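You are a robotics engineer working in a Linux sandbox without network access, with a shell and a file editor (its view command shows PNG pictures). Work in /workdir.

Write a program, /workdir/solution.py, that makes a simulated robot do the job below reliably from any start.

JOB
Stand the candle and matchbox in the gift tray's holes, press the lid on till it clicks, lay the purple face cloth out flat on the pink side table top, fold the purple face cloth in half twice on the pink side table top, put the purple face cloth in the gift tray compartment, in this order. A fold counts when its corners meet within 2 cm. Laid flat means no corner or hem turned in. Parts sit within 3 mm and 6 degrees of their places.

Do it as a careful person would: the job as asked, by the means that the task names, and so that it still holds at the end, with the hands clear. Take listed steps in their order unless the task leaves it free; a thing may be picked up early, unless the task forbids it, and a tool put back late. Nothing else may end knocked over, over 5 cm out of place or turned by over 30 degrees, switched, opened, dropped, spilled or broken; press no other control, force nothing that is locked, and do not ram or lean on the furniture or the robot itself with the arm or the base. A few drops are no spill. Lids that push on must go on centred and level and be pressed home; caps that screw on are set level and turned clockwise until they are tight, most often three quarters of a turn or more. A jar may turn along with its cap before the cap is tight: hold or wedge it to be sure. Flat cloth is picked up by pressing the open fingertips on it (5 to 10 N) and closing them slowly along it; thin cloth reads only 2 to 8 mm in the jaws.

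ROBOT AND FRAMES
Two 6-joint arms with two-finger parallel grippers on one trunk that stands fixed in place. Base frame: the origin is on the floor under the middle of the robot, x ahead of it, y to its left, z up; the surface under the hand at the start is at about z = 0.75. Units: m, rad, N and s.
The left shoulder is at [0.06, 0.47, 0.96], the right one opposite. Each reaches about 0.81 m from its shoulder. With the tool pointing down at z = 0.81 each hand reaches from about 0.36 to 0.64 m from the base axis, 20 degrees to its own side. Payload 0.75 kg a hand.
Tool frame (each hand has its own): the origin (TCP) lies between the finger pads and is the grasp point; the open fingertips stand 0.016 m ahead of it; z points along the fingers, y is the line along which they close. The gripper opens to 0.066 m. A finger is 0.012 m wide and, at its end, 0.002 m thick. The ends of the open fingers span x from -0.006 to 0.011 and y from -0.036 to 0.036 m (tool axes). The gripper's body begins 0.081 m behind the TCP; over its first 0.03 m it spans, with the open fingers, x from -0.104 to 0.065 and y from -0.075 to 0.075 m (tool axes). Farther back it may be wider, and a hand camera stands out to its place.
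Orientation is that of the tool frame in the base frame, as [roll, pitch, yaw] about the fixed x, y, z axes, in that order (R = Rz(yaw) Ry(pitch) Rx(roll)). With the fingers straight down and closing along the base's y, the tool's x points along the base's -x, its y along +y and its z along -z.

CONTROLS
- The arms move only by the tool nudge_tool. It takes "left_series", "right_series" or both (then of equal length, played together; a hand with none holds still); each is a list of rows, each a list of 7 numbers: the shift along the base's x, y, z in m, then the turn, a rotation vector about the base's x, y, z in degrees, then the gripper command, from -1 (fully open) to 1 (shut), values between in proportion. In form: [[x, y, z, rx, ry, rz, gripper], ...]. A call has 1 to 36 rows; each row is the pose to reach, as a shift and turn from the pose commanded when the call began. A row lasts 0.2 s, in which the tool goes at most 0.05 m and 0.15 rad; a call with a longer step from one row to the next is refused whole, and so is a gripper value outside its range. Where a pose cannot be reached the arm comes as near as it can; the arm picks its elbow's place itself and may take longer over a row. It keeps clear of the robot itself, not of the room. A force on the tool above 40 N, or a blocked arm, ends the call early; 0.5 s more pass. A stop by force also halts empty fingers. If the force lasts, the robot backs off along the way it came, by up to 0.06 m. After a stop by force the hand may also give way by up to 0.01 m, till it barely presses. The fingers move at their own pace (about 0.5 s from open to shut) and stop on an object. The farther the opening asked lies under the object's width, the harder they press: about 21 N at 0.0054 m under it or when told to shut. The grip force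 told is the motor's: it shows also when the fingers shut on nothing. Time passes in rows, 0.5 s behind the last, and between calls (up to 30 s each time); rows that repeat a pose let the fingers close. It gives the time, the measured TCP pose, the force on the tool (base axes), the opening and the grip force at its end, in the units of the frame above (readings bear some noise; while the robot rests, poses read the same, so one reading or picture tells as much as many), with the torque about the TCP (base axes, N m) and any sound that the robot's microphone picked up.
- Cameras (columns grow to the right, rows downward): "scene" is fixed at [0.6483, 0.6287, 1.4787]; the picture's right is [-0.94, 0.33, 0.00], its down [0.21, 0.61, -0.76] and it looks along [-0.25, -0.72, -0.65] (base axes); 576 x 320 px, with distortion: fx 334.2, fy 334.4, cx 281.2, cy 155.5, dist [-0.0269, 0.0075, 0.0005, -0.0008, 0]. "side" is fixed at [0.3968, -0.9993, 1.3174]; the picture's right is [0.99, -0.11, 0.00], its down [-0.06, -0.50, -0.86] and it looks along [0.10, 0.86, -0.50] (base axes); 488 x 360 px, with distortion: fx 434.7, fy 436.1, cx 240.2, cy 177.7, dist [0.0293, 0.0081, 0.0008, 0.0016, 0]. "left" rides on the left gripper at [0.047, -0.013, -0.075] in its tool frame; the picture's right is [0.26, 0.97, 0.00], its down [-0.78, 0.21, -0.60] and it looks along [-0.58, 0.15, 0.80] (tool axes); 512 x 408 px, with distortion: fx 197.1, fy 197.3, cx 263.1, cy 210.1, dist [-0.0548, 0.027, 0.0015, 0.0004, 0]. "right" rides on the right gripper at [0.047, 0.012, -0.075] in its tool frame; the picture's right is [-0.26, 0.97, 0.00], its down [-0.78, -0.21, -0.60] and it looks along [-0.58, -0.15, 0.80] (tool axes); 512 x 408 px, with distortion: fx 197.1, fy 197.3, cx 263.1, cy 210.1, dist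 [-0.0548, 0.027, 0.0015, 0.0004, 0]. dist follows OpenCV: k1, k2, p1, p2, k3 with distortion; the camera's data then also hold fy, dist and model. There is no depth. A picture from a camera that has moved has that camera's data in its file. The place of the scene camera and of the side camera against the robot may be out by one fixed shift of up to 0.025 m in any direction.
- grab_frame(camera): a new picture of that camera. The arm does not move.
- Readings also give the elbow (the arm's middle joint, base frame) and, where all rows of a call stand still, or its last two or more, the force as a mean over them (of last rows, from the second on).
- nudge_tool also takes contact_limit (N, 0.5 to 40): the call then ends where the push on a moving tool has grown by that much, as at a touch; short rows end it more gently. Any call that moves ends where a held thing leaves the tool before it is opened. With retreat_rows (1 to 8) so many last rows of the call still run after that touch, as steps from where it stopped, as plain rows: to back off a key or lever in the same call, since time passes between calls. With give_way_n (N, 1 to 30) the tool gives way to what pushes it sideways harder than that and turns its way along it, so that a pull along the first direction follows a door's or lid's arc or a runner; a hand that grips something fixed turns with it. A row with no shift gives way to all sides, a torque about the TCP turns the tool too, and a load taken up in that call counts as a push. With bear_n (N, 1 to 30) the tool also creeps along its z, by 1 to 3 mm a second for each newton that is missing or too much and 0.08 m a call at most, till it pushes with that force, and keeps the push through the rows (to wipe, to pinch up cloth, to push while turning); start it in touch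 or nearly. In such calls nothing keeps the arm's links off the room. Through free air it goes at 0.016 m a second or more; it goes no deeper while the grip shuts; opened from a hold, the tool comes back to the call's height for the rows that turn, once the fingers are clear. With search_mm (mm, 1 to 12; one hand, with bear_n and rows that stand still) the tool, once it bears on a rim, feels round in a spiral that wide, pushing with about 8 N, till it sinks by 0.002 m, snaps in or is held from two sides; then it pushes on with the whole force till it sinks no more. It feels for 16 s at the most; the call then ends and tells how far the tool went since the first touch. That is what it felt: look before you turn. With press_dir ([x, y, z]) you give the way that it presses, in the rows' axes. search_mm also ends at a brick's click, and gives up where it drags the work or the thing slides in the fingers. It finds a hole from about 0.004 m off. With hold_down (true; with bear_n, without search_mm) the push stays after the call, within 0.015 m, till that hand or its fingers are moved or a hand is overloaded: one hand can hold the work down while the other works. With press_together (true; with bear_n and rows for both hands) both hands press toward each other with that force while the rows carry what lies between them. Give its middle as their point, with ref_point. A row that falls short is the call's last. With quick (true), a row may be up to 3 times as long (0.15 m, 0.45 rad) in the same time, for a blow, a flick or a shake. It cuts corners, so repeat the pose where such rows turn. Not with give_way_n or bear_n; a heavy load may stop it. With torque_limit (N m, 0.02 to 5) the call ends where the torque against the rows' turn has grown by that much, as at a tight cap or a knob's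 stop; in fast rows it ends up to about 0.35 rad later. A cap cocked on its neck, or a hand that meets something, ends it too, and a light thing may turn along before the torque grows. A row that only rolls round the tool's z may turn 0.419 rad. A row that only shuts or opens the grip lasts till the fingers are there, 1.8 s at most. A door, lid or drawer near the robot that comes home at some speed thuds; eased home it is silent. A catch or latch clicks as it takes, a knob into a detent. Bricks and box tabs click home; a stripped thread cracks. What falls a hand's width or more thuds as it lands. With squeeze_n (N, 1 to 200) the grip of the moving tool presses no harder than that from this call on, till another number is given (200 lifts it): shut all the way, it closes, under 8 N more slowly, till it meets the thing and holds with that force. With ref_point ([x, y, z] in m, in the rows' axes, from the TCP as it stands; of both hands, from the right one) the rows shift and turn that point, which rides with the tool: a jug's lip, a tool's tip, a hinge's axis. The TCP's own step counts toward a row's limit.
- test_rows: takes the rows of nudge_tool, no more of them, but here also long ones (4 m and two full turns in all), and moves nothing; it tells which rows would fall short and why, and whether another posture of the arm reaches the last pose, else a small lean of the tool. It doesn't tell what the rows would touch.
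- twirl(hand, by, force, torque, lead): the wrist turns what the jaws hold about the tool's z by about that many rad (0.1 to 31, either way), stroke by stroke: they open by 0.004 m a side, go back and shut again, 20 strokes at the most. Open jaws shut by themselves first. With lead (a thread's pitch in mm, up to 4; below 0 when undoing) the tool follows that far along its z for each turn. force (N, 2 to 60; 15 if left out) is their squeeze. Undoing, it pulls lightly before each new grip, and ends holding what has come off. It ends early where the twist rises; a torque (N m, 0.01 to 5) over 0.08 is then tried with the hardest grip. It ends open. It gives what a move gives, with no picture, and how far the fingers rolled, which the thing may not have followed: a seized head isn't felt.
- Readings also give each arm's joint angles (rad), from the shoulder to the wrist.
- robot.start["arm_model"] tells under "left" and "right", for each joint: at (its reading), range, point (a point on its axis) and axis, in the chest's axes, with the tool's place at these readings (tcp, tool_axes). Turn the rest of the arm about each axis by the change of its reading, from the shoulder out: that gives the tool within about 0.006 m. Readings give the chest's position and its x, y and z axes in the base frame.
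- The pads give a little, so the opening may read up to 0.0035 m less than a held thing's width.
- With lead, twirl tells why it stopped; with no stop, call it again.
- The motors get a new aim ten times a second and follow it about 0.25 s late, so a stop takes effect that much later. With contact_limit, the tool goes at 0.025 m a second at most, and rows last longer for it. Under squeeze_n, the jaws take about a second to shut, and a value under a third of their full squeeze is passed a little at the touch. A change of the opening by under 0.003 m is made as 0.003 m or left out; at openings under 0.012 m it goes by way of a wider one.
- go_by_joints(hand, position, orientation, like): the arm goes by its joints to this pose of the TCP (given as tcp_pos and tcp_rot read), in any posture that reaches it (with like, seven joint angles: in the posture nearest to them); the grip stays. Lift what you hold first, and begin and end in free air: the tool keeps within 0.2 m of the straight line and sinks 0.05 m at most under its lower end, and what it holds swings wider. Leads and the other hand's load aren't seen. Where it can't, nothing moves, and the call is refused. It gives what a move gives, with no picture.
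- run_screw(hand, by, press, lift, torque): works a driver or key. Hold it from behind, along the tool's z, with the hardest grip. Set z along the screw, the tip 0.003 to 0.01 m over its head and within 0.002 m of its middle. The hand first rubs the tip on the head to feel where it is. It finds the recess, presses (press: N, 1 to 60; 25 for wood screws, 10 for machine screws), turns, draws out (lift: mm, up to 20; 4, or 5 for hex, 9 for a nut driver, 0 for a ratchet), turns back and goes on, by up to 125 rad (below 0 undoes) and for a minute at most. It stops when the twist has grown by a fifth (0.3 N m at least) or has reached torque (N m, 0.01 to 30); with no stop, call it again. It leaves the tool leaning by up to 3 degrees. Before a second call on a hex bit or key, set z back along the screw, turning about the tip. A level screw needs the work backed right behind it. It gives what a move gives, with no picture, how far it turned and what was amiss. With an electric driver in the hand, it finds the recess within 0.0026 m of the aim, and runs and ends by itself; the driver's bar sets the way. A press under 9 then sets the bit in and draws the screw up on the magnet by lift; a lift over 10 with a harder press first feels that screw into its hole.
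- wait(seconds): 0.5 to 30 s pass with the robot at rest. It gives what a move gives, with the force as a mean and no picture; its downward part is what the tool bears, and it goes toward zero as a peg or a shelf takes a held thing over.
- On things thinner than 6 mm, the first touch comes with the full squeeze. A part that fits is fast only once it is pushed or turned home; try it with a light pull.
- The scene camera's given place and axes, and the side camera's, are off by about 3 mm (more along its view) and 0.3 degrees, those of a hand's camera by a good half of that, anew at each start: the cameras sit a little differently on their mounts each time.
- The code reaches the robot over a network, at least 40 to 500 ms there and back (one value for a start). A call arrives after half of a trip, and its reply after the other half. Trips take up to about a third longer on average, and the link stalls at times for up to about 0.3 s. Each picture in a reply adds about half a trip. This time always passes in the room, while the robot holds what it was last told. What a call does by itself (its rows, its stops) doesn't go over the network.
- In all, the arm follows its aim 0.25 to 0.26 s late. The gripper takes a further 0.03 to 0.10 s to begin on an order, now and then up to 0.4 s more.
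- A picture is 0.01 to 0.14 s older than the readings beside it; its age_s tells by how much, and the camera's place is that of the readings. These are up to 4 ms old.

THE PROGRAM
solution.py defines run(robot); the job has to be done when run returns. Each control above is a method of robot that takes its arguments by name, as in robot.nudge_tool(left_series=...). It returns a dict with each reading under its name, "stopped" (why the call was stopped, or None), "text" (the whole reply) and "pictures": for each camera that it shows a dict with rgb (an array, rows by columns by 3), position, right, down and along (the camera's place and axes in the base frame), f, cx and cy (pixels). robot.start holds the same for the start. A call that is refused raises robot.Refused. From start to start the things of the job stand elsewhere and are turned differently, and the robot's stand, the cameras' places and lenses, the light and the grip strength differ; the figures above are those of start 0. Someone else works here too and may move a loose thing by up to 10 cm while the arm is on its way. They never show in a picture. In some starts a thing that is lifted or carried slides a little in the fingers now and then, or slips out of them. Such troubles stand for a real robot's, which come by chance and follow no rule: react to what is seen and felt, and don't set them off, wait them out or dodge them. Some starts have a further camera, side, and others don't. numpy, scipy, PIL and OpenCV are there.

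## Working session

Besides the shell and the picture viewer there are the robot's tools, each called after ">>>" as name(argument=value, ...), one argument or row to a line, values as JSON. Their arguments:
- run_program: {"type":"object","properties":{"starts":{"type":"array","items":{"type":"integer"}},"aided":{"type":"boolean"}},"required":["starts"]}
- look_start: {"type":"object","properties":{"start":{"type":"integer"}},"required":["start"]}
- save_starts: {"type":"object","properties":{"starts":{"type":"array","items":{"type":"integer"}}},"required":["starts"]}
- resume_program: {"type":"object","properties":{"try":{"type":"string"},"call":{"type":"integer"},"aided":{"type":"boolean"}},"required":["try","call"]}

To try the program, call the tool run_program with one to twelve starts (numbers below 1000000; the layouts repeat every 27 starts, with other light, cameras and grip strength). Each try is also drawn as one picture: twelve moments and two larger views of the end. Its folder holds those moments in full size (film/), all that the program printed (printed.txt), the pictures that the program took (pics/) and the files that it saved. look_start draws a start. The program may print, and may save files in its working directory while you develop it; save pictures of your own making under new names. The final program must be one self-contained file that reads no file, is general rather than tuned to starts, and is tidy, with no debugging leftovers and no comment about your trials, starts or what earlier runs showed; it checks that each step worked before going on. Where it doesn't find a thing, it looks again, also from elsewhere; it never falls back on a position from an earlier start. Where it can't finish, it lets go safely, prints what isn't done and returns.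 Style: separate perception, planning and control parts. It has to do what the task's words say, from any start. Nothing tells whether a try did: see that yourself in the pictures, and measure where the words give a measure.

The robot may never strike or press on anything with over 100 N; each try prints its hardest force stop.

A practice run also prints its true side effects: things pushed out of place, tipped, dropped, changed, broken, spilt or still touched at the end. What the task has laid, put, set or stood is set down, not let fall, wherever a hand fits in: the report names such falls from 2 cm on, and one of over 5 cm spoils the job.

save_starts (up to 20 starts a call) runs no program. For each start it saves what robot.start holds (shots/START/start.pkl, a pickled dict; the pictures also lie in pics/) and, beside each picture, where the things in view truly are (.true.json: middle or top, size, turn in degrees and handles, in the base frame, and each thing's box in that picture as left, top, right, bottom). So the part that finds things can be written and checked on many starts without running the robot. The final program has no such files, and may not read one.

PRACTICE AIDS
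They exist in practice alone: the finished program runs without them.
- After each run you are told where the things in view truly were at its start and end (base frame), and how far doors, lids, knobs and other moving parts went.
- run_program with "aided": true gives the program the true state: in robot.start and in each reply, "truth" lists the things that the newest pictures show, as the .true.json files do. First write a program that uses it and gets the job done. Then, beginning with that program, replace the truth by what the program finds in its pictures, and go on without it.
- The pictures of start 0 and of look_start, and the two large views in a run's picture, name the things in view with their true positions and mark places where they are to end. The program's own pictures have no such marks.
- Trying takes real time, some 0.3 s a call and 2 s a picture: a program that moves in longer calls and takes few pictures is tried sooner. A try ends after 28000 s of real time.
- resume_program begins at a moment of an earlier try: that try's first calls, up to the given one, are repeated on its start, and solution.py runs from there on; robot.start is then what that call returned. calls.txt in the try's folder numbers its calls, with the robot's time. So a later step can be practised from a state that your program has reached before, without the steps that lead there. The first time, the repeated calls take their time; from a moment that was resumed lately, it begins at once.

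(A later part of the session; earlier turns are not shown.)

View /workdir/dev/layouts.png

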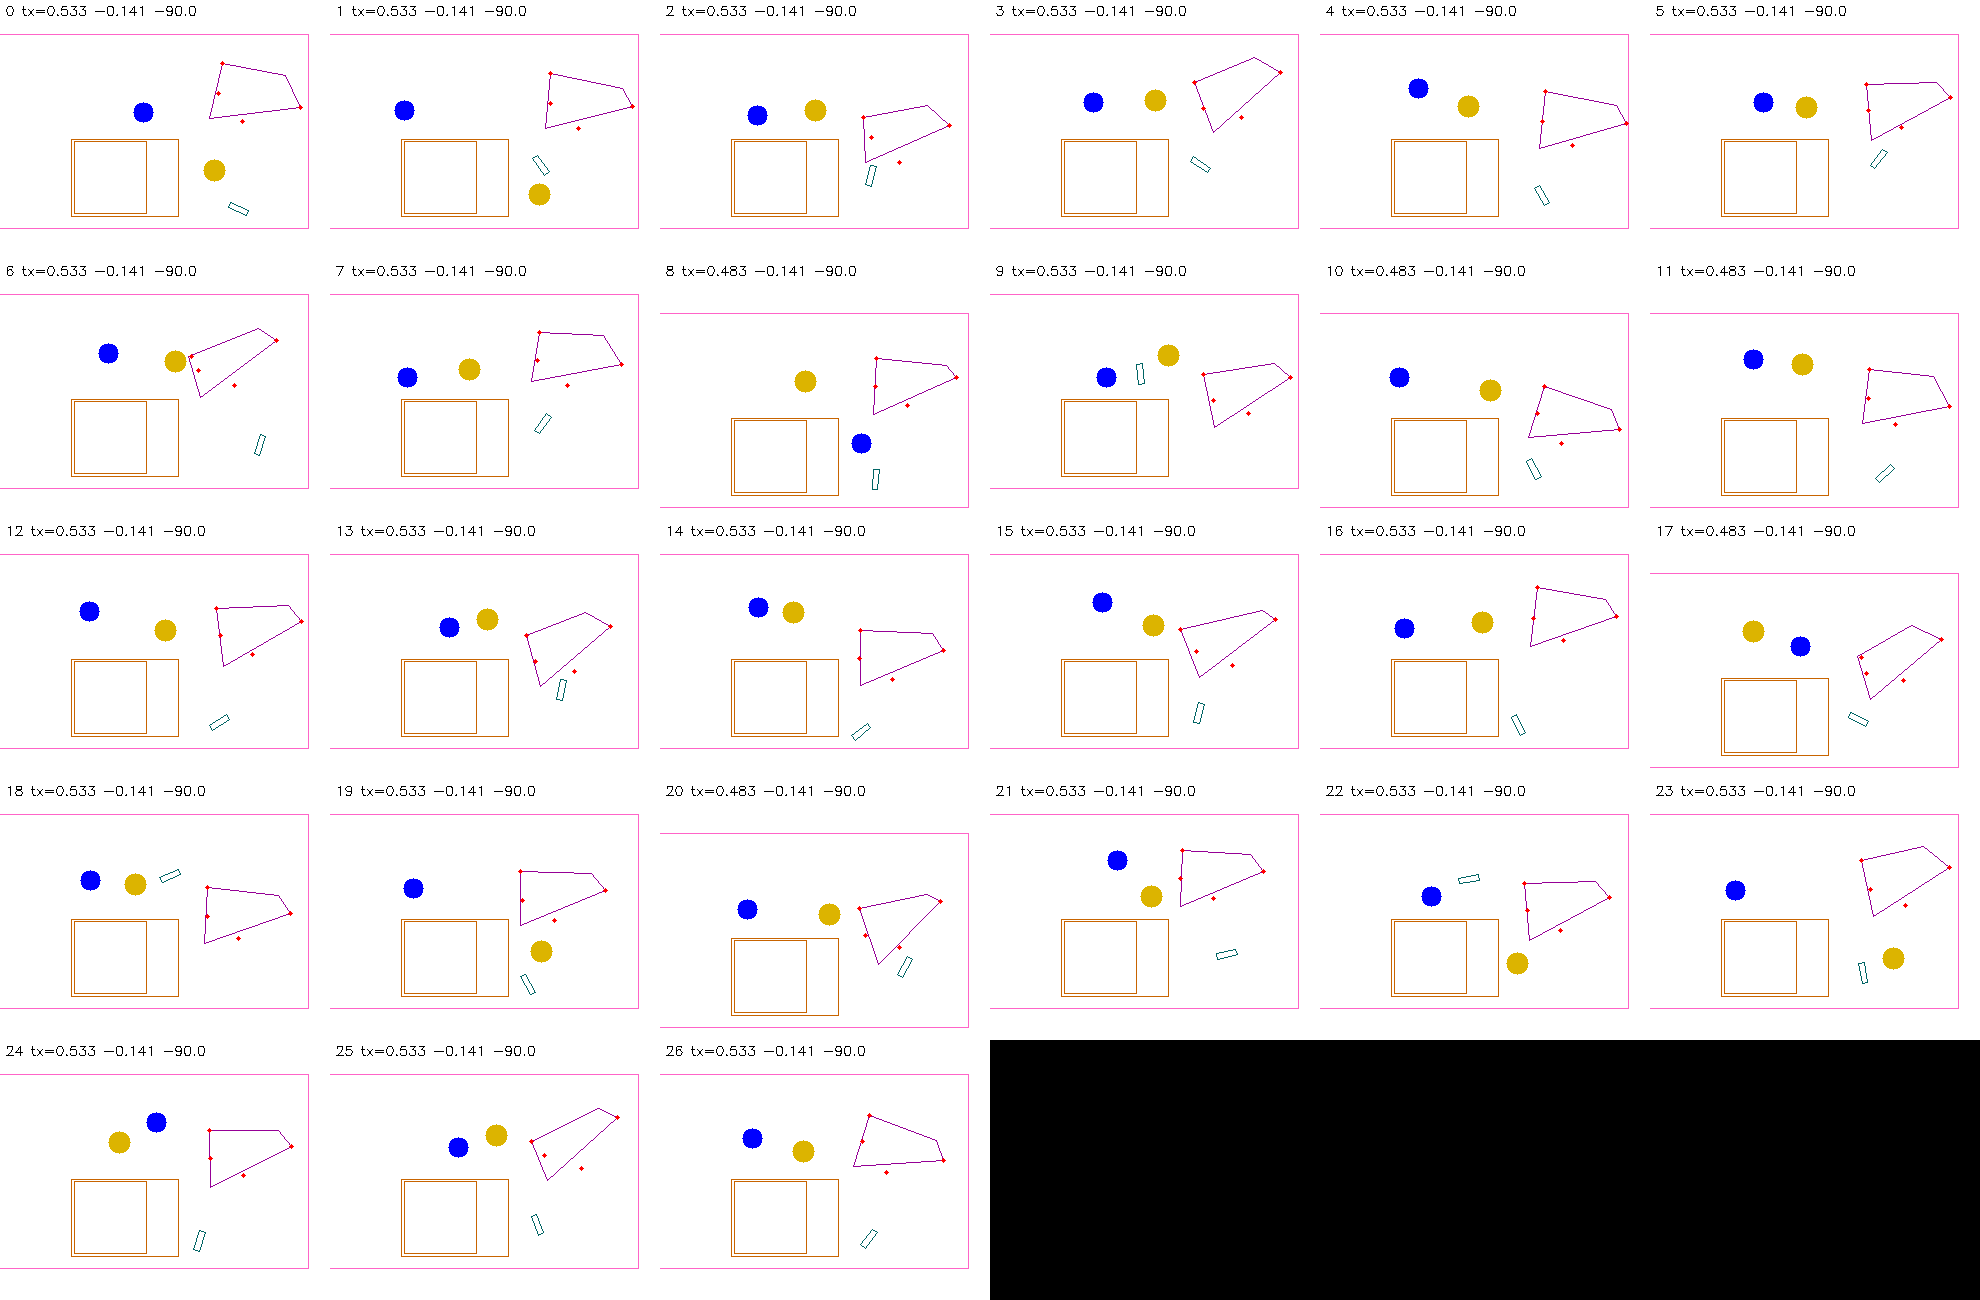

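```bash
cd /workdir && cat > dev/mont.py <<'E'
import sys, cv2, numpy as np
def mont(files,out,cols,scale=1.0,labels=None):
    ims=[cv2.imread(f) if isinstance(f,str) else f for f in files]
    ims=[cv2.resize(i,None,fx=scale,fy=scale,interpolation=cv2.INTER_CUBIC if scale>1 else cv2.INTER_AREA) for i in ims]
    h=max(i.shape[0] for i in ims);w=max(i.shape[1] for i in ims)
    T=[]
    for k,i in enumerate(ims):
        t=np.zeros((h,w,3),np.uint8);t[:i.shape[0],:i.shape[1]]=i
        lab=labels[k] if labels else (files[k][-28:] if isinstance(files[k],str) else '')
        cv2.putText(t,lab,(3,14),0,0.45,(0,255,255),1)
        T.append(t)
    while len(T)%cols:T.append(np.zeros_like(T[0]))
    cv2.imwrite(out,np.vstack([np.hstack(T[k:k+cols]) for k in range(0,len(T),cols)]))
if __name__=='__main__':
    mont(sys.argv[4:],sys.argv[1],int(sys.argv[2]),float(sys.argv[3]))
E
python3 dev/mont.py dev/m.png 4 0.95 shots/{1,2,3,4,5,6,8,9,10,13,14,20}/pics/000_right.png; python3 dev/mont.py dev/m2.png 4 0.85 shots/{1,2,3,4,5,6,8,9,10,13,14,20}/pics/000_scene.png
```

```text
(no output)
```

View /workdir/dev/m.png

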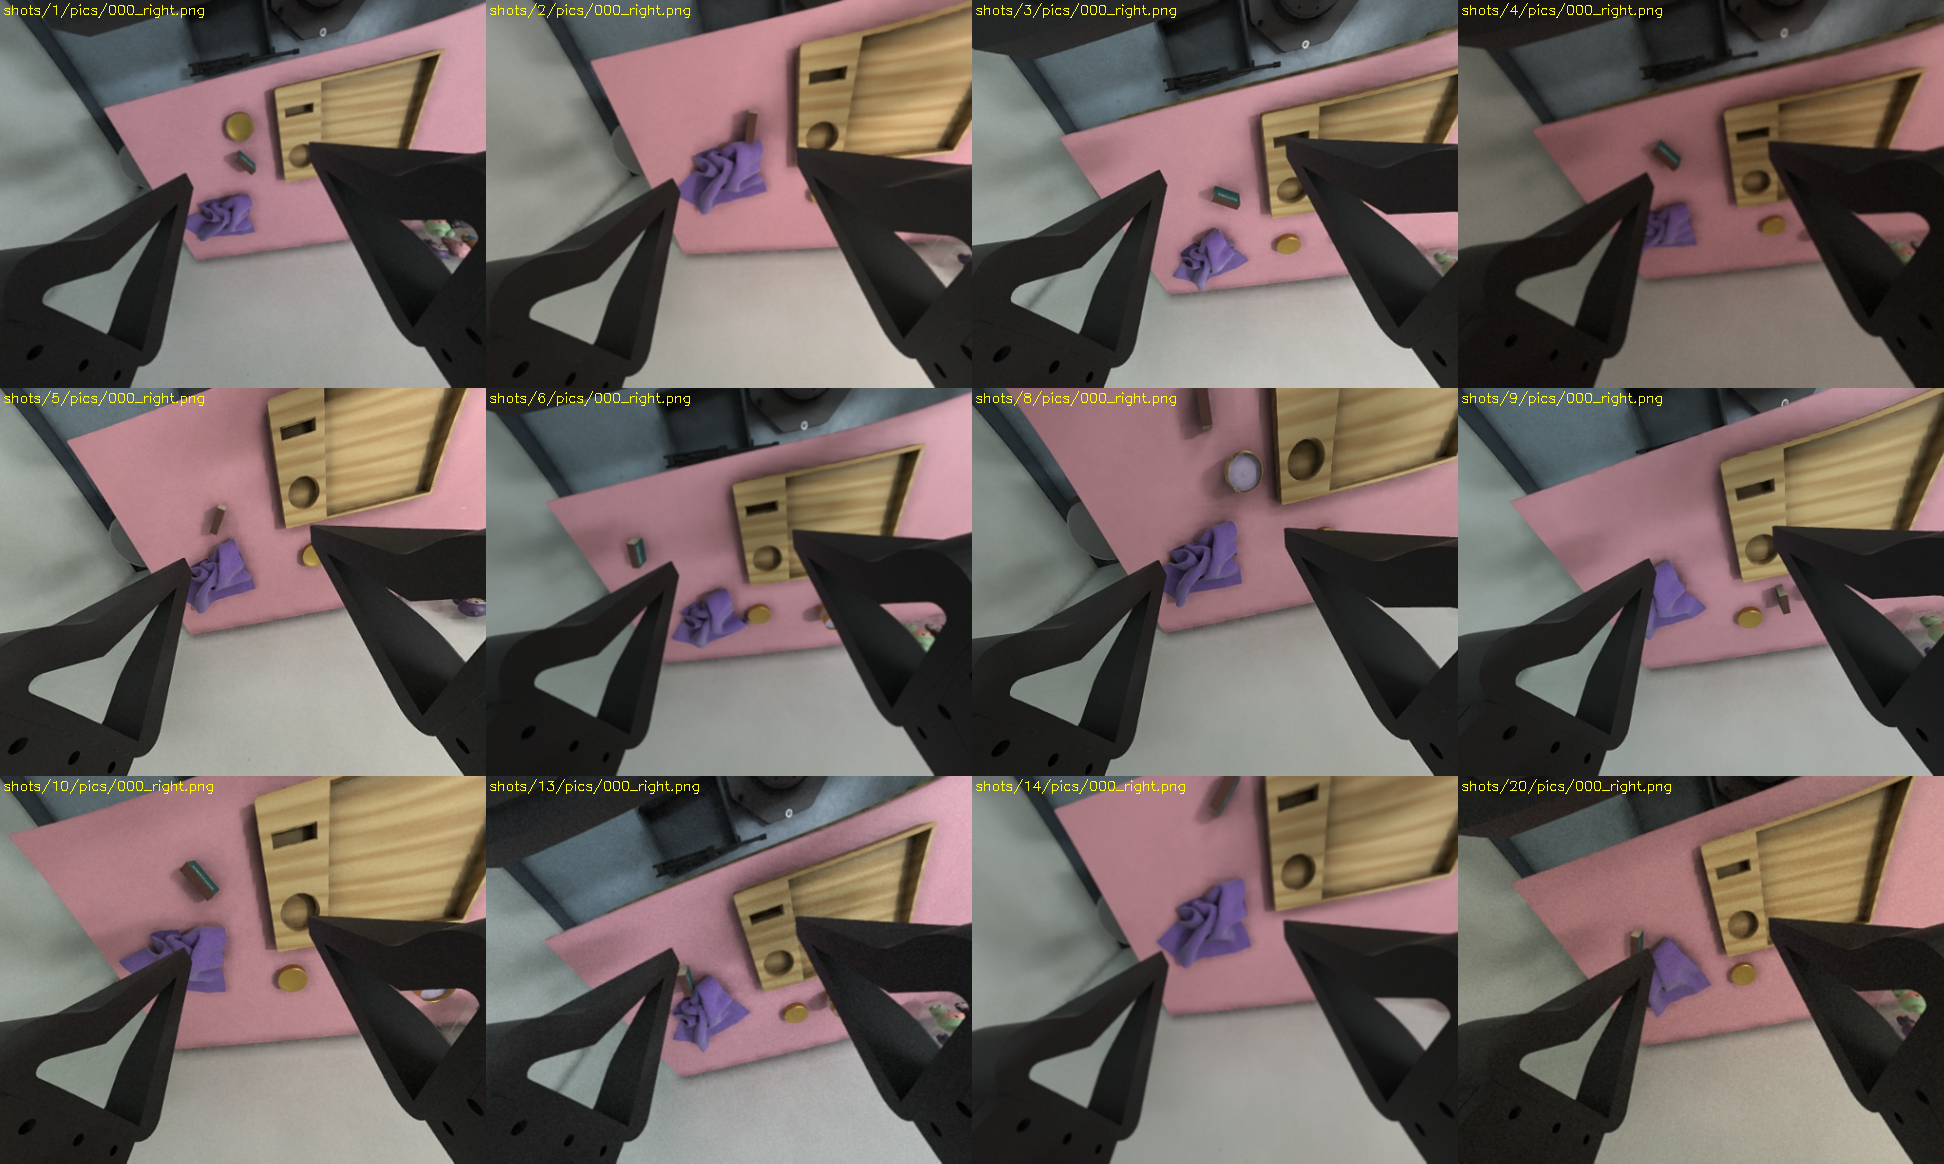

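View /workdir/dev/m2.png

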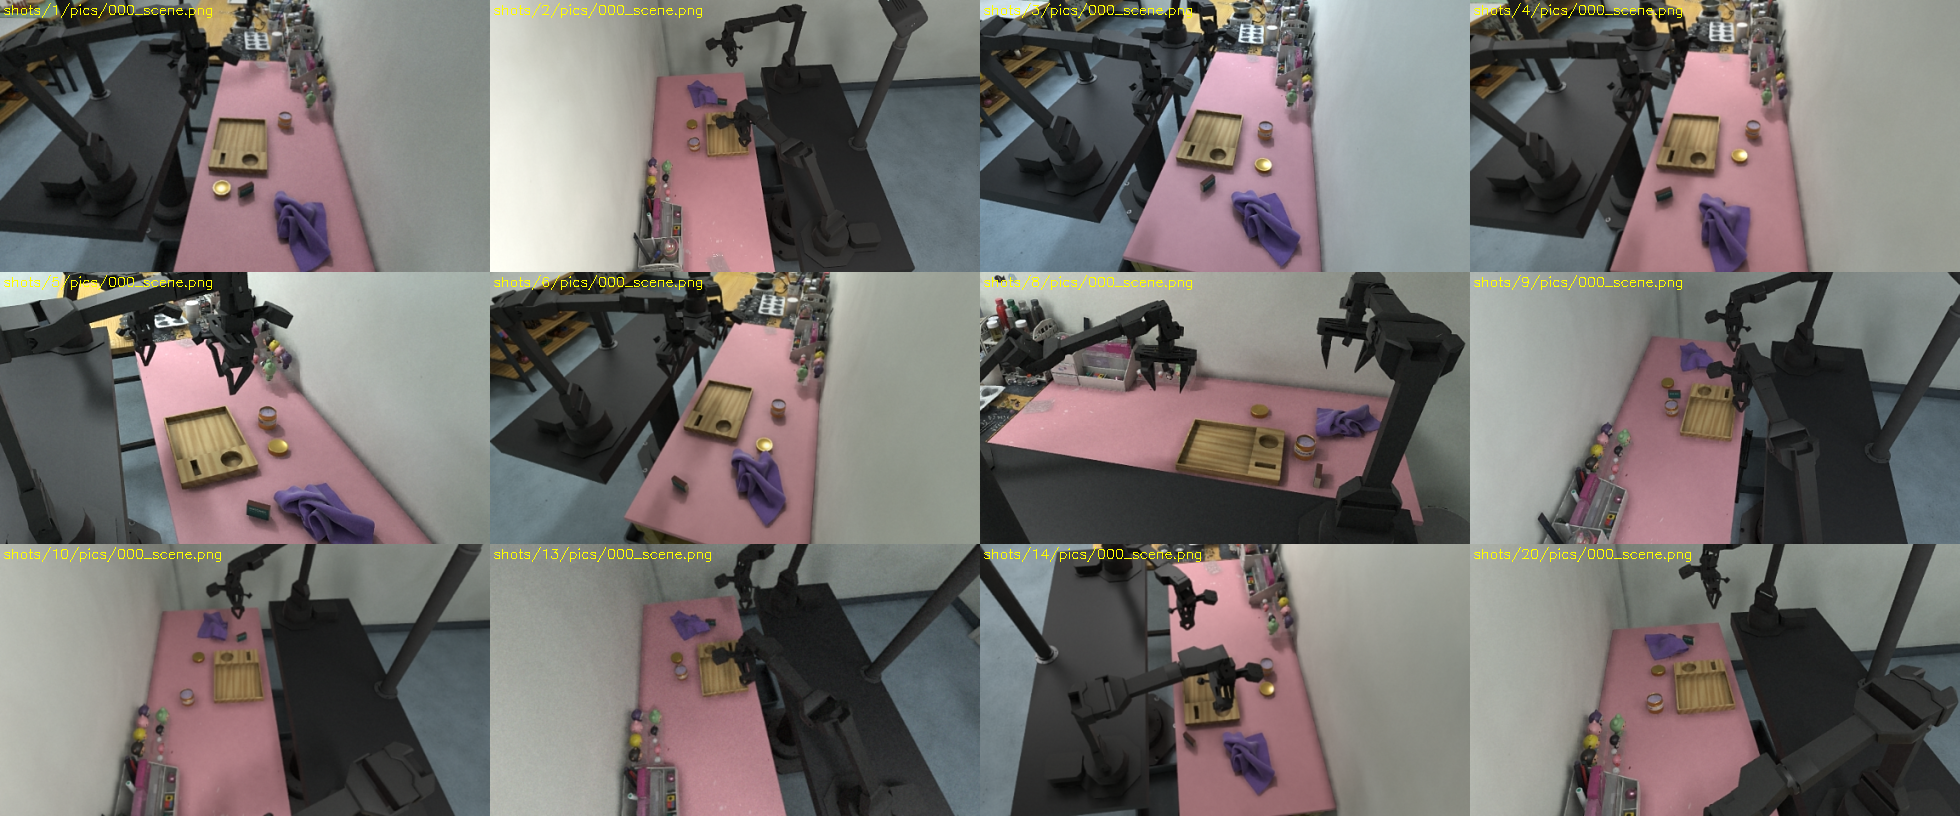

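```bash
cd /workdir && cat > solution.py <<'E'
import numpy as np, pickle, time, os, sys
from scipy.spatial.transform import Rotation as Rot
def run(robot):
    print(os.getcwd(), os.listdir('.'), sys.version, os.cpu_count())
    log=[]
    st={'r':robot.start}
    def pose(h):
        r=st['r']; return np.array(r[h+'_tcp_pos']), Rot.from_euler('xyz',r[h+'_tcp_rot'])
    def move(h,p,R,g=-1):
        p0,R0=pose(h)
        d=np.array(p)-p0; rv=(R*R0.inv()).as_rotvec()
        n=int(max(np.linalg.norm(d)/0.04,np.linalg.norm(rv)/0.13))+1
        rows=[list(d*(k+1)/n)+list(np.degrees(rv)*(k+1)/n)+[g] for k in range(n)]
        t=time.time()
        r=robot.nudge_tool(**{h+'_series':[[float(x) for x in r] for r in rows]})
        st['r']=r
        print('move',n,'rows real',round(time.time()-t,2),'pics',list(r.get('pictures',{})), 'err',np.round(pose(h)[0]-p,4), np.round(np.degrees((pose(h)[1]*R.inv()).as_rotvec()),2))
        log.append(r)
        return r
    def grab(c):
        t=time.time(); r=robot.grab_frame(camera=c); print('grab',c,round(time.time()-t,2), list(r.keys())); log.append(r); return r
    down=Rot.from_euler('xyz',[np.pi,0,np.pi])
    def ori(yaw,pitch=0): return Rot.from_euler('z',yaw,degrees=True)*Rot.from_euler('y',pitch,degrees=True)*down
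    r=move('right',[0.40,-0.30,0.95],ori(20)); print(r['text']); print(r.get('truth'))
    r=grab('right'); print(r['text'])
    for p,R in [([0.42,-0.28,0.86],ori(0)),([0.45,-0.28,0.82],ori(0)),([0.37,-0.28,0.82],ori(0)),([0.56,-0.25,0.87],ori(20)),([0.58,-0.5,0.90],ori(0)),([0.58,-0.5,0.90],ori(0,20)),([0.43,-0.41,0.82],ori(0)),([0.33,-0.47,0.84],ori(-24))]:
        move('right',p,R); move('right',p,R); grab('right')
    for p,R in [([0.40,0.1,0.98],ori(-30)),([0.42,0.25,1.0],ori(0)),([0.45,0.25,1.0],ori(0,25))]:
        move('left',p,R); grab('left')
    pickle.dump(log,open('log.pkl','wb'))
E
```

```text
(no output)
```

>>> run_program(
  starts=[0],
  aided=true,
)

```text
start 0: the program ran to its end; ended at 39 s after 32 calls; force stops 0; side effects: none; picture: runs/003_start0/film.png
truly, at the start (base frame, m): lavender tin candle middle [0.584, -0.228, 0.776], turned -41.0 degrees; teal matchbox middle [0.33, -0.478, 0.768], turned 66.0 degrees; gold tin lid middle [0.432, -0.414, 0.758], turned -152.0 degrees; purple face cloth middle [0.615, -0.498, 0.77], its own corners [[0.635, -0.425, 0.756], [0.559, -0.487, 0.753], [0.598, -0.641, 0.753], [0.712, -0.435, 0.754]], 36% lying open; pink side table top top [0.533, -0.058, 0.75], turned -90.0 degrees; gift tray compartment top [0.412, -0.141, 0.755], turned -90.0 degrees; wooden gift tray middle [0.412, -0.18, 0.762], turned -90.0 degrees; toy frog middle [0.702, 0.053, 0.814], turned -104.0 degrees
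truly, at the end (base frame, m): lavender tin candle middle [0.584, -0.228, 0.776], turned -41.0 degrees; teal matchbox middle [0.33, -0.478, 0.768], turned 66.0 degrees; gold tin lid middle [0.432, -0.414, 0.758], turned -152.0 degrees; purple face cloth middle [0.615, -0.498, 0.77], its own corners [[0.635, -0.425, 0.756], [0.559, -0.487, 0.753], [0.598, -0.641, 0.753], [0.712, -0.435, 0.754]], 36% lying open; pink side table top top [0.533, -0.058, 0.75], turned -90.0 degrees; gift tray compartment top [0.412, -0.141, 0.755], turned -90.0 degrees; wooden gift tray middle [0.412, -0.18, 0.762], turned -90.0 degrees; pink bauble middle [0.655, 0.28, 0.785], turned -90.0 degrees; clear craft case lid middle [0.681, 0.341, 0.82], turned to -0.0 degrees (shut 0.0, open 170.0); bright pink case lid middle [0.718, 0.296, 0.847], turned to 0.0 degrees (shut 0.0, open 170.0); boxed eraser middle [0.656, 0.356, 0.782], turned -94.0 degrees; clear craft case middle [0.694, 0.341, 0.82], turned -90.0 degrees; toy lamb middle [0.698, 0.212, 0.796], turned -98.0 degrees; bright pink case middle [0.73, 0.296, 0.846], turned -90.0 degrees; toy crab middle [0.698, 0.176, 0.797], turned -98.0 degrees; snow globe middle [0.669, 0.475, 0.894], turned -90.0 degrees
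truly, parts that move: clear craft case lid turns from 0 (shut) to 170 (open) degrees: -0 at the start, -0 to -0 on the way, -0 at the end; bright pink case lid turns from 0 (shut) to 170 (open) degrees: 0 at the start, 0 to 0 on the way, 0 at the end
aw': -90.0, 'tilt': 0, 'foot_top_z': [0.75, 0.774]}, {'name': 'toy frog', 'centre': [0.702, 0.053, 0.814], 'size': [0.052, 0.048, 0.068], 'yaw': -104.0, 'tilt': 0, 'foot_top_z': [0.78, 0.848]}]
grab right 0.7 ['stopped', 'text', 'taken', 'truth', 'pictures']
taken
move 3 rows real 0.87 pics [] err [ 0.0035 -0.0006  0.0008] [-0.38 -0.69  0.32]
move 1 rows real 0.55 pics [] err [ 0.0022  0.0013 -0.0003] [ 0.09 -0.4  -0.09]
grab right 0.8 ['stopped', 'text', 'taken', 'truth', 'pictures']
move 2 rows real 0.81 pics [] err [-0.0067  0.0021 -0.0022] [-0.09  0.46  0.21]
move 1 rows real 0.57 pics [] err [-0.001   0.0003 -0.0004] [-0.21  0.11  0.21]
grab right 0.64 ['stopped', 'text', 'taken', 'truth', 'pictures']
move 2 rows real 0.84 pics [] err [ 0.0046 -0.0037 -0.0007] [-0.21  0.4  -0.09]
move 1 rows real 0.78 pics [] err [-0.0011 -0.0003 -0.0005] [-0.09 -0.11 -0.21]
grab right 0.69 ['stopped', 'text', 'taken', 'truth', 'pictures']
move 5 rows real 1.09 pics [] err [-0.0016  0.0027 -0.0006] [ 0.9   0.14 -0.31]
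move 1 rows real 0.61 pics [] err [ 0.0011  0.     -0.0007] [-0.08  0.28  0.2 ]
grab right 0.71 ['stopped', 'text', 'taken', 'truth', 'pictures']
move 7 rows real 1.33 pics [] err [-0.0047  0.0012 -0.0109] [ 0.09  1.09 -0.32]
move 1 rows real 0.64 pics [] err [ 0.0012  0.0005 -0.0009] [-0.03 -0.    0.21]
grab right 0.69 ['stopped', 'text', 'taken', 'truth', 'pictures']
move 3 rows real 0.87 pics [] err [ 0.0041 -0.0021  0.0123] [ 0.19 -1.89 -0.16]
move 1 rows real 0.81 pics [] err [ 0.0015 -0.0013  0.0004] [-0.09  0.4  -0.06]
grab right 0.68 ['stopped', 'text', 'taken', 'truth', 'pictures']
move 5 rows real 1.3 pics [] err [-0.0013  0.0005  0.0026] [-0.5   0.91  0.5 ]
move 1 rows real 0.63 pics [] err [-0.0008  0.0017 -0.0003] [-0.09 -0.29  0.21]
grab right 0.88 ['stopped', 'text', 'taken', 'truth', 'pictures']
move 4 rows real 0.97 pics [] err [0.0018 0.0022 0.001 ] [-0.32 -0.49  0.3 ]
move 1 rows real 0.62 pics [] err [-0.0012  0.0008  0.0008] [-0.13 -0.07 -0.5 ]
grab right 0.71 ['stopped', 'text', 'taken', 'truth', 'pictures']
move 5 rows real 1.11 pics [] err [ 0.0029 -0.0018 -0.0041] [0.06 1.68 0.58]
grab left 0.91 ['stopped', 'text', 'taken', 'truth', 'pictures']
move 4 rows real 0.98 pics [] err [-0.0027 -0.0002  0.0061] [ 0.08 -0.92 -1.01]
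grab left 0.76 ['stopped', 'text', 'taken', 'truth', 'pictures']
move 4 rows real 1.02 pics [] err [-0.0021  0.0007  0.0027] [-0.02 -0.42  0.39]
grab left 0.82 ['stopped', 'text', 'taken', 'truth', 'pictures']
```

```bash
cd /workdir && ls runs/003_start0 runs/003_start0/*/ | head -60; head -c 1800 runs/003_start0/printed.txt; echo; head -5 runs/003_start0/calls.txt | cut -c1-300; python3 dev/mont.py dev/m.png 4 0.95 runs/003_start0/pics/0*[0-9]_{right,left}.png
```

```text
runs/003_start0:
calls.txt
film
film.png
log.pkl
pics
printed.txt
solution.py

runs/003_start0/film/:
00_0s.png
01_5s.png
02_5s.png
03_11s.png
04_16s.png
05_22s.png
06_22s.png
07_27s.png
08_34s.png
09_39s.png
10_39s.png
11_39s.png

runs/003_start0/pics/:
000_left.json
000_left.png
000_right.json
000_right.png
000_scene.json
000_scene.png
000_side.json
000_side.png
002_right.json
002_right.png
006_right.json
006_right.png
009_right.json
009_right.png
013_right.json
013_right.png
016_right.json
016_right.png
020_right.json
020_right.png
024_right.json
024_right.png
028_right.json
028_right.png
031_right.json
031_right.png
034_left.json
034_left.png
036_left.json
036_left.png
038_left.json
038_left.png
/workdir/runs/003_start0 ['.link', 'solution.py', 'printed.txt', 'pics'] 3.13.15 (main, Aug  5 2026, 12:25:43) [GCC 15.3.0] 2
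move 5 rows real 0.97 pics [] err [-0.0036 -0.0034 -0.0006] [-0.14  0.5  -0.31]
t: 1.8
left_tcp_pos: [0.2845, -0.0373, 0.9592]
left_tcp_rot: [3.114, -0.014, 3.134]
left_wrist_force: [-3.7, 9.0, -2.0]
left_wrist_torque: [-0.06, -0.02, -0.03]
left_width: 0.066
left_finger_force: 0.1
left_joint angles: [1.154, 0.846, 0.0, 0.574, 0.002, 1.751, 1.147]
left_elbow: [0.1669, 0.2291, 1.1141]
right_tcp_pos: [0.3964, -0.3034, 0.9494]
right_tcp_rot: [3.141, -0.009, -2.798]
right_wrist_force: [-3.7, -1.2, 0.0]
right_wrist_torque: [-0.08, 0.05, -0.03]
right_width: 0.066
right_finger_force: 0.0
right_joint angles: [0.459, 0.119, 0.0, 1.798, 0.0, 1.234, 0.115]
right_elbow: [0.145, -0.4279, 1.251]
right joints allow a turn about the tool's z of: [2.793, -3.142]
chest position: [-0.0001, 0.0001, 0.9601]
chest axes: [[1.0, 0.0, 0.0], [0.0, 1.0, 0.0], [0.0, 0.0, 1.0]]
[{'name': 'lavender tin candle', 'centre': [0.584, -0.228, 0.776], 'size': [0.056, 0.056, 0.052], 'yaw': -41.0, 'tilt': 0, 'foot_top_z': [0.75, 0.802]}, {'name': 'teal matchbox', 'centre': [0.33, -0.478, 0.768], 'size': [0.053, 0.015, 0.037], 'yaw': 66.0, 'tilt': 0, 'foot_top_z': [0.75, 0.787]}, {'name': 'gold tin lid', 'centre': [0.432, -0.414, 0.758], 'size': [0.058, 0.058, 0.016], 'yaw': -152.0, 'tilt': 0, 'foot_top_z': [0.75, 0.766]}, {'name': 'purple face cloth', 'centre': [0.615, -0.498, 0.77], 'corners': [[0.712, -0.435, 0.754], [0.569, -0.402, 0.765], [0.598, -0.641, 0.753], [0.68, -0.601, 0.77]], 'top_z': 0.807, 'own_corners': [[0.635, -0.425, 0.756], [0.559, -0.487, 0.753], [0.598, -0.641, 0.753], [0.712, -0.435, 0.754]], 'lies_open': 0.36}, {'name': 'pink side table top', 'top': [0.533, -0.0
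1 1.8 s nudge_tool
2 2.2 s grab_frame
3 4.0 s nudge_tool
4 5.1 s nudge_tool
5 5.6 s grab_frame
```

View /workdir/dev/m.png

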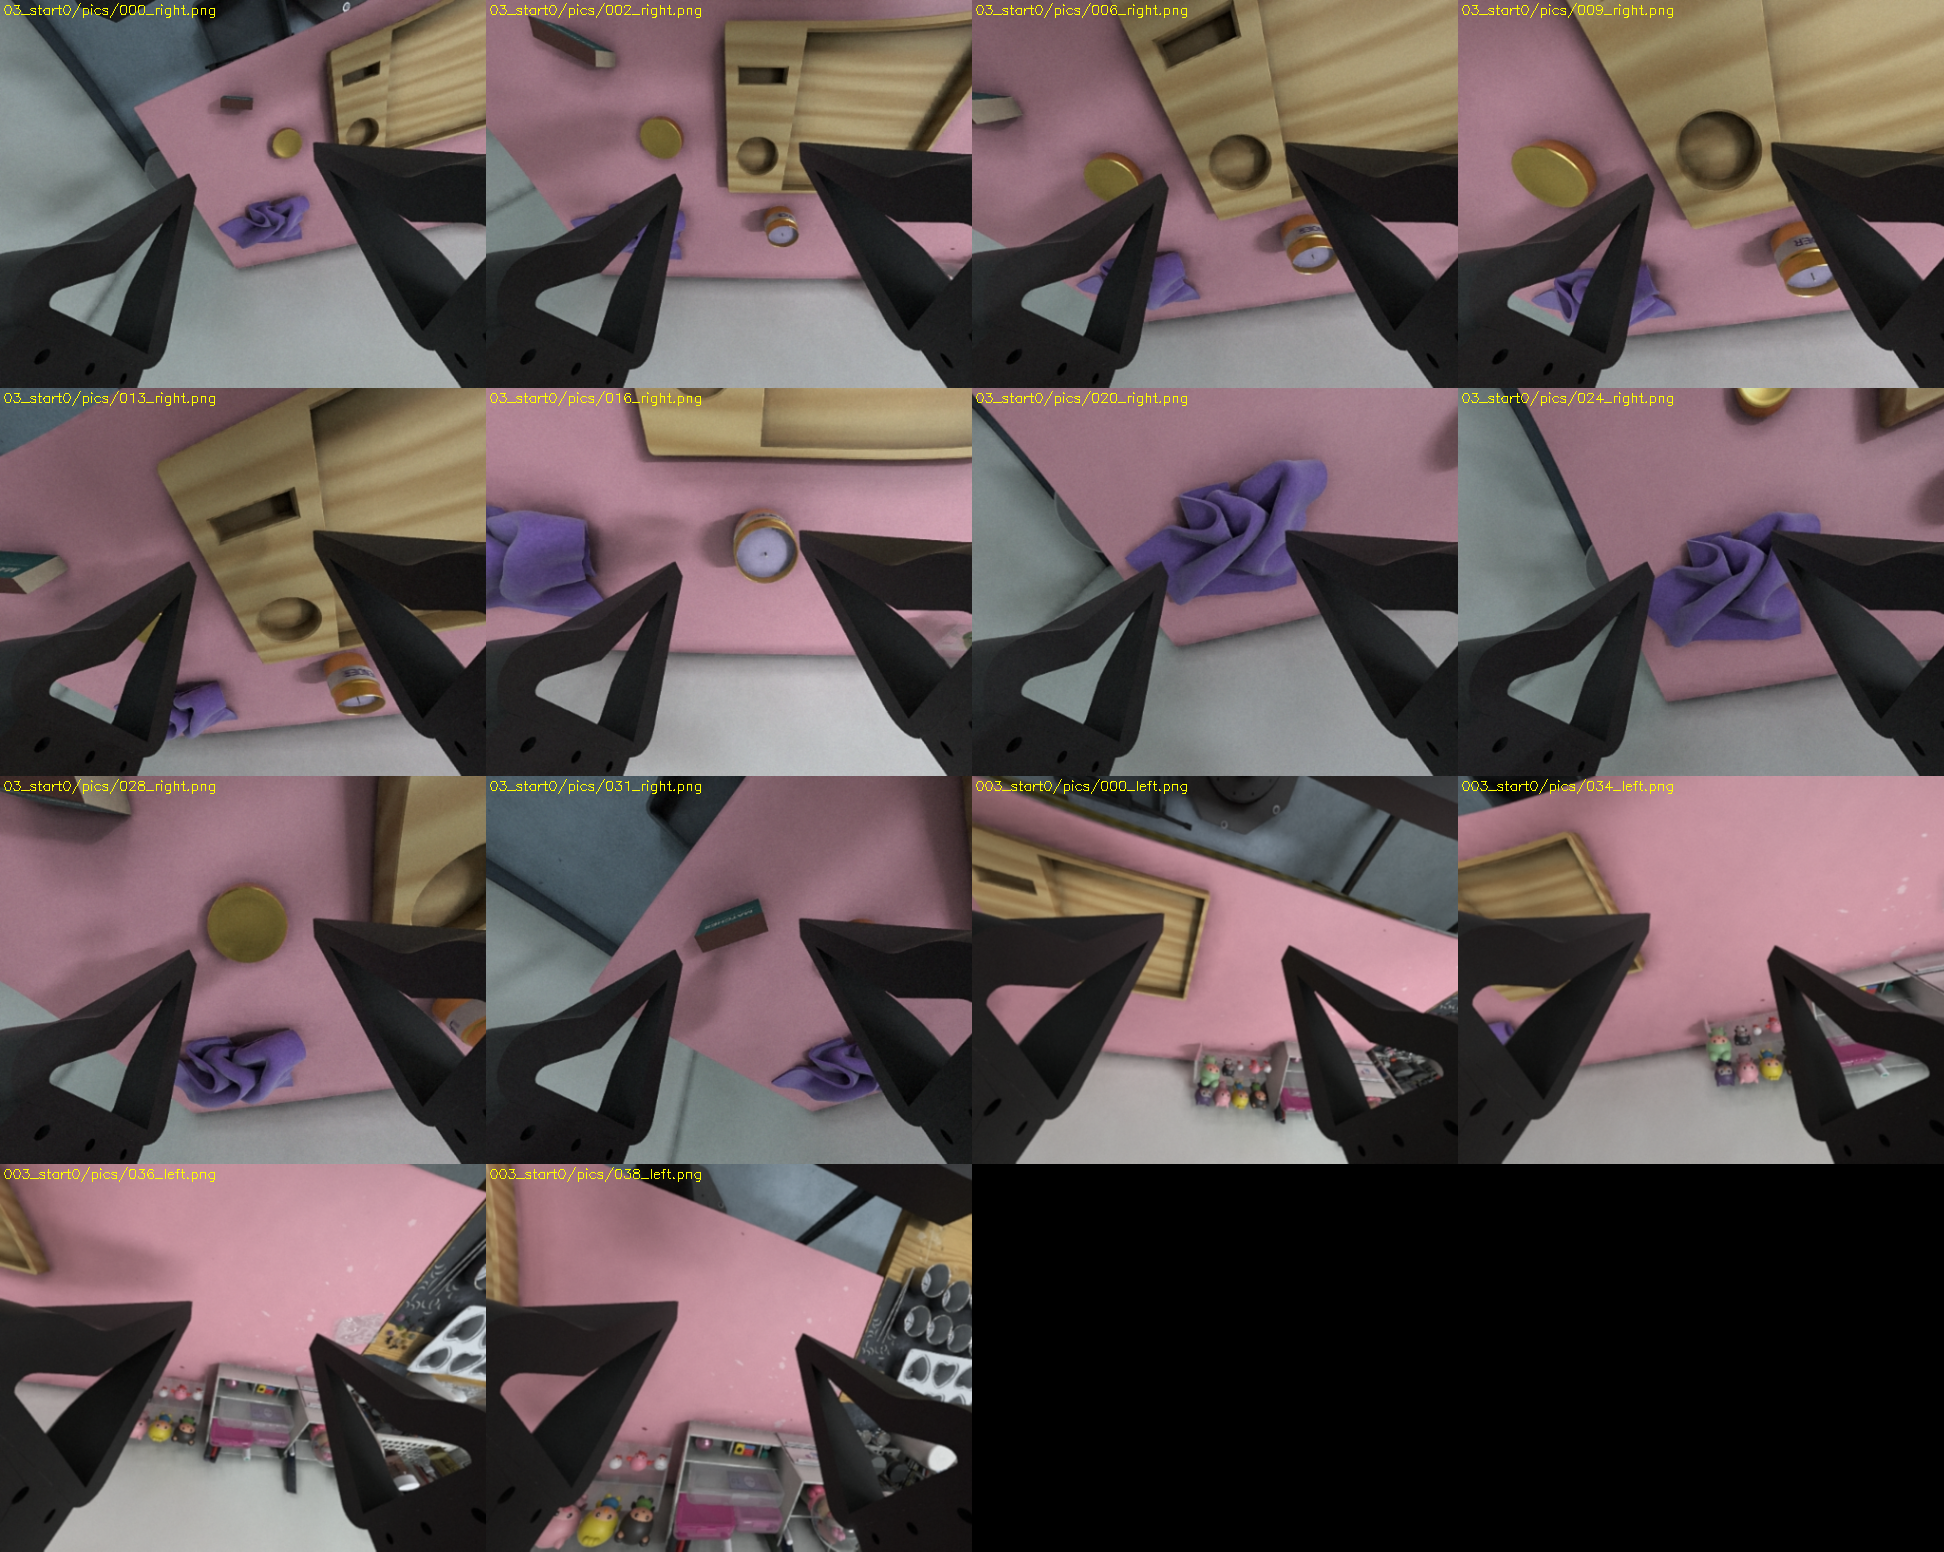

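```bash
cd /workdir && cat > dev/explib.py <<'E'
import numpy as np, pickle, time, os, sys
from scipy.spatial.transform import Rotation as Rot
DOWN=Rot.from_euler('xyz',[np.pi,0,np.pi])
SH={'left':np.array([0.06,0.47,0.96]),'right':np.array([0.06,-0.47,0.96])}
def ori(yaw,tilt=0,az=None):
    az=yaw if az is None else az
    ax=np.array([np.sin(np.radians(az)),-np.cos(np.radians(az)),0])
    return Rot.from_rotvec(ax*np.radians(tilt))*Rot.from_euler('z',yaw,degrees=True)*DOWN
def azim(h,p): return np.degrees(np.arctan2(p[1]-SH[h][1],p[0]-SH[h][0]))
class X:
    def __init__(s,robot):
        s.robot=robot; s.r=robot.start; s.log=[]; s.g={h:1-2*min(1,robot.start[h+'_width']/0.066) if robot.start[h+'_finger_force']<3 else 1 for h in SH}; s.t0=time.time()
        s.start=int(os.getcwd().split('start')[-1].split('_')[0])
        s.log.append(('start',robot.start,None))
    def pose(s,h): return np.array(s.r[h+'_tcp_pos']), Rot.from_euler('xyz',s.r[h+'_tcp_rot'])
    def rows(s,h,p,R,n):
        p0,R0=s.pose(h); d=np.array(p)-p0; rv=np.degrees((R*R0.inv()).as_rotvec())
        return [[float(x) for x in list(d*(k+1)/n)+list(rv*(k+1)/n)+[s.g[h]]] for k in range(n)]
    def need(s,h,p,R,step):
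        p0,R0=s.pose(h)
        return int(max(np.linalg.norm(np.array(p)-p0)/step,(R*R0.inv()).magnitude()/0.13))+1
    def call(s,**kw):
        t=time.time(); t0=s.r['t']; s.r=s.robot.nudge_tool(**kw); s.log.append(('move',s.r,kw))
        s.dt=(round(time.time()-t,1),round(s.r['t']-t0,1))
        if s.r['stopped']: print('  STOPPED',s.r['stopped'])
        return s.r
    def move(s,h,p,R,step=0.04,say=True,**kw):
        r=s.call(**{h+'_series':s.rows(h,p,R,min(36,s.need(h,p,R,step)))},**kw)
        if say: print(h,'->',np.round(p,3),'real/sim',s.dt,'err',np.round((s.pose(h)[0]-p)*1e3,1),np.round(np.degrees((s.pose(h)[1]*R.inv()).as_rotvec()),1),'F',r[h+'_wrist_force'],'w',r[h+'_width'])
        return r
    def move2(s,pl,Rl,pr,Rr,step=0.04,**kw):
        n=min(36,max(s.need('left',pl,Rl,step),s.need('right',pr,Rr,step)))
        r=s.call(left_series=s.rows('left',pl,Rl,n),right_series=s.rows('right',pr,Rr,n),**kw)
        print('both real/sim',s.dt,'err',np.round((s.pose('left')[0]-pl)*1e3,1),np.round((s.pose('right')[0]-pr)*1e3,1),r['left_width'],r['right_width'])
        return r
    def grip(s,h,g,n=3,**kw):
        g0=s.g[h]; s.g[h]=g
        r=s.call(**{h+'_series':[[0,0,0,0,0,0,float(g0+(g-g0)*(k+1)/n)] for k in range(n)]},**kw)
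        print(h,'grip',g,'real/sim',s.dt,'w',r[h+'_width'],r[h+'_finger_force'],'pos',r[h+'_tcp_pos'],'F',r[h+'_wrist_force'])
        return r
    def grab(s,c):
        r=s.robot.grab_frame(camera=c); s.log.append(('pic',r,s.r)); return r
    def cloth(s,r=None):
        for t in (r or s.r).get('truth',[]):
            if 'cloth' in t['name']: return t
    def save(s):
        pickle.dump(s.log,open('log.pkl','wb')); print('real total',round(time.time()-s.t0))
E
cat > dev/e1.py <<'E'
def run(robot):
    x=X(robot)
    try:
        if x.start==2: cloth(x)
        else: calib(x)
    finally: x.save()
def calib(x):
    rng=np.random.default_rng(1)
    x.move('left',[0.38,0.3,1.0],ori(-20),say=False)
    for h,P in (('right',[(0.36,-0.40,0.95,20,0),(0.42,-0.36,0.95,20,0),(0.5,-0.36,0.95,20,0),(0.58,-0.36,0.95,20,0),(0.58,-0.36,0.88,20,0),(0.5,-0.36,0.88,20,0),(0.42,-0.36,0.88,20,0),(0.36,-0.36,0.88,20,0),(0.42,-0.36,0.88,20,0),(0.42,-0.28,0.88,20,0),(0.42,-0.28,0.88,60,0),(0.42,-0.28,0.88,100,0),(0.42,-0.28,0.88,-20,0),(0.42,-0.28,0.88,-60,0),(0.42,-0.28,0.88,20,0),(0.42,-0.18,0.88,20,0),(0.42,-0.08,0.88,20,0),(0.45,-0.08,0.88,40,20),(0.5,-0.05,0.88,40,35),(0.55,-0.15,0.9,30,30),(0.55,-0.3,0.95,20,20),(0.45,-0.3,1.03,20,0),(0.45,-0.45,1.03,20,0),(0.35,-0.45,1.0,20,15)]),
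                ('left',[(0.36,0.15,0.95,-40,0),(0.36,0.05,0.95,-40,0),(0.42,0.03,0.95,-40,0),(0.42,0.03,0.88,-40,0),(0.42,0.03,0.88,-80,0),(0.42,0.03,0.88,0,0),(0.42,-0.05,0.88,-50,20),(0.42,-0.12,0.88,-50,35),(0.5,0.02,0.88,-50,20),(0.5,0.12,0.9,-50,0),(0.42,0.15,1.0,-60,0),(0.42,0.3,1.0,-60,0),(0.35,0.35,0.95,-60,0)])):
        for px,py,pz,yaw,tilt in P:
            p=np.array([px,py,pz]); R=ori(yaw,tilt,azim(h,p))
            x.move(h,p,R); x.grab(h)
def cloth(x):
    x.move('left',[0.38,0.3,1.0],ori(-20))
    c=x.cloth(x.robot.start); print(c)
    k=np.array(c['own_corners'][3]); m=np.array(c['centre']); d=(m-k)[:2]; d/=np.linalg.norm(d)
    p=np.array([*(k[:2]+d*0.03),0.85])
    R=ori(20)
    x.move('right',p,R); x.grab('right')
    x.grip('right',-0.3,1)
    p[2]=0.79; x.move('right',p,R); x.move('right',p,R); x.grab('right')
    p[2]=0.74; r=x.move('right',p,R,step=0.01,contact_limit=5); print(r['text']); x.grab('right')
    r=x.grip('right',1,8,bear_n=7); print(r['text']); x.grab('right')
    p=x.pose('right')[0]
    for dz in (0.1,0.1,0.1,0.1):
        p[2]+=dz; p[0]-=0.03; r=x.move('right',p,R); print(x.cloth(x.grab('side'))); x.grab('right')
E
cat dev/explib.py dev/e1.py > solution.py
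```

```text
(no output)
```

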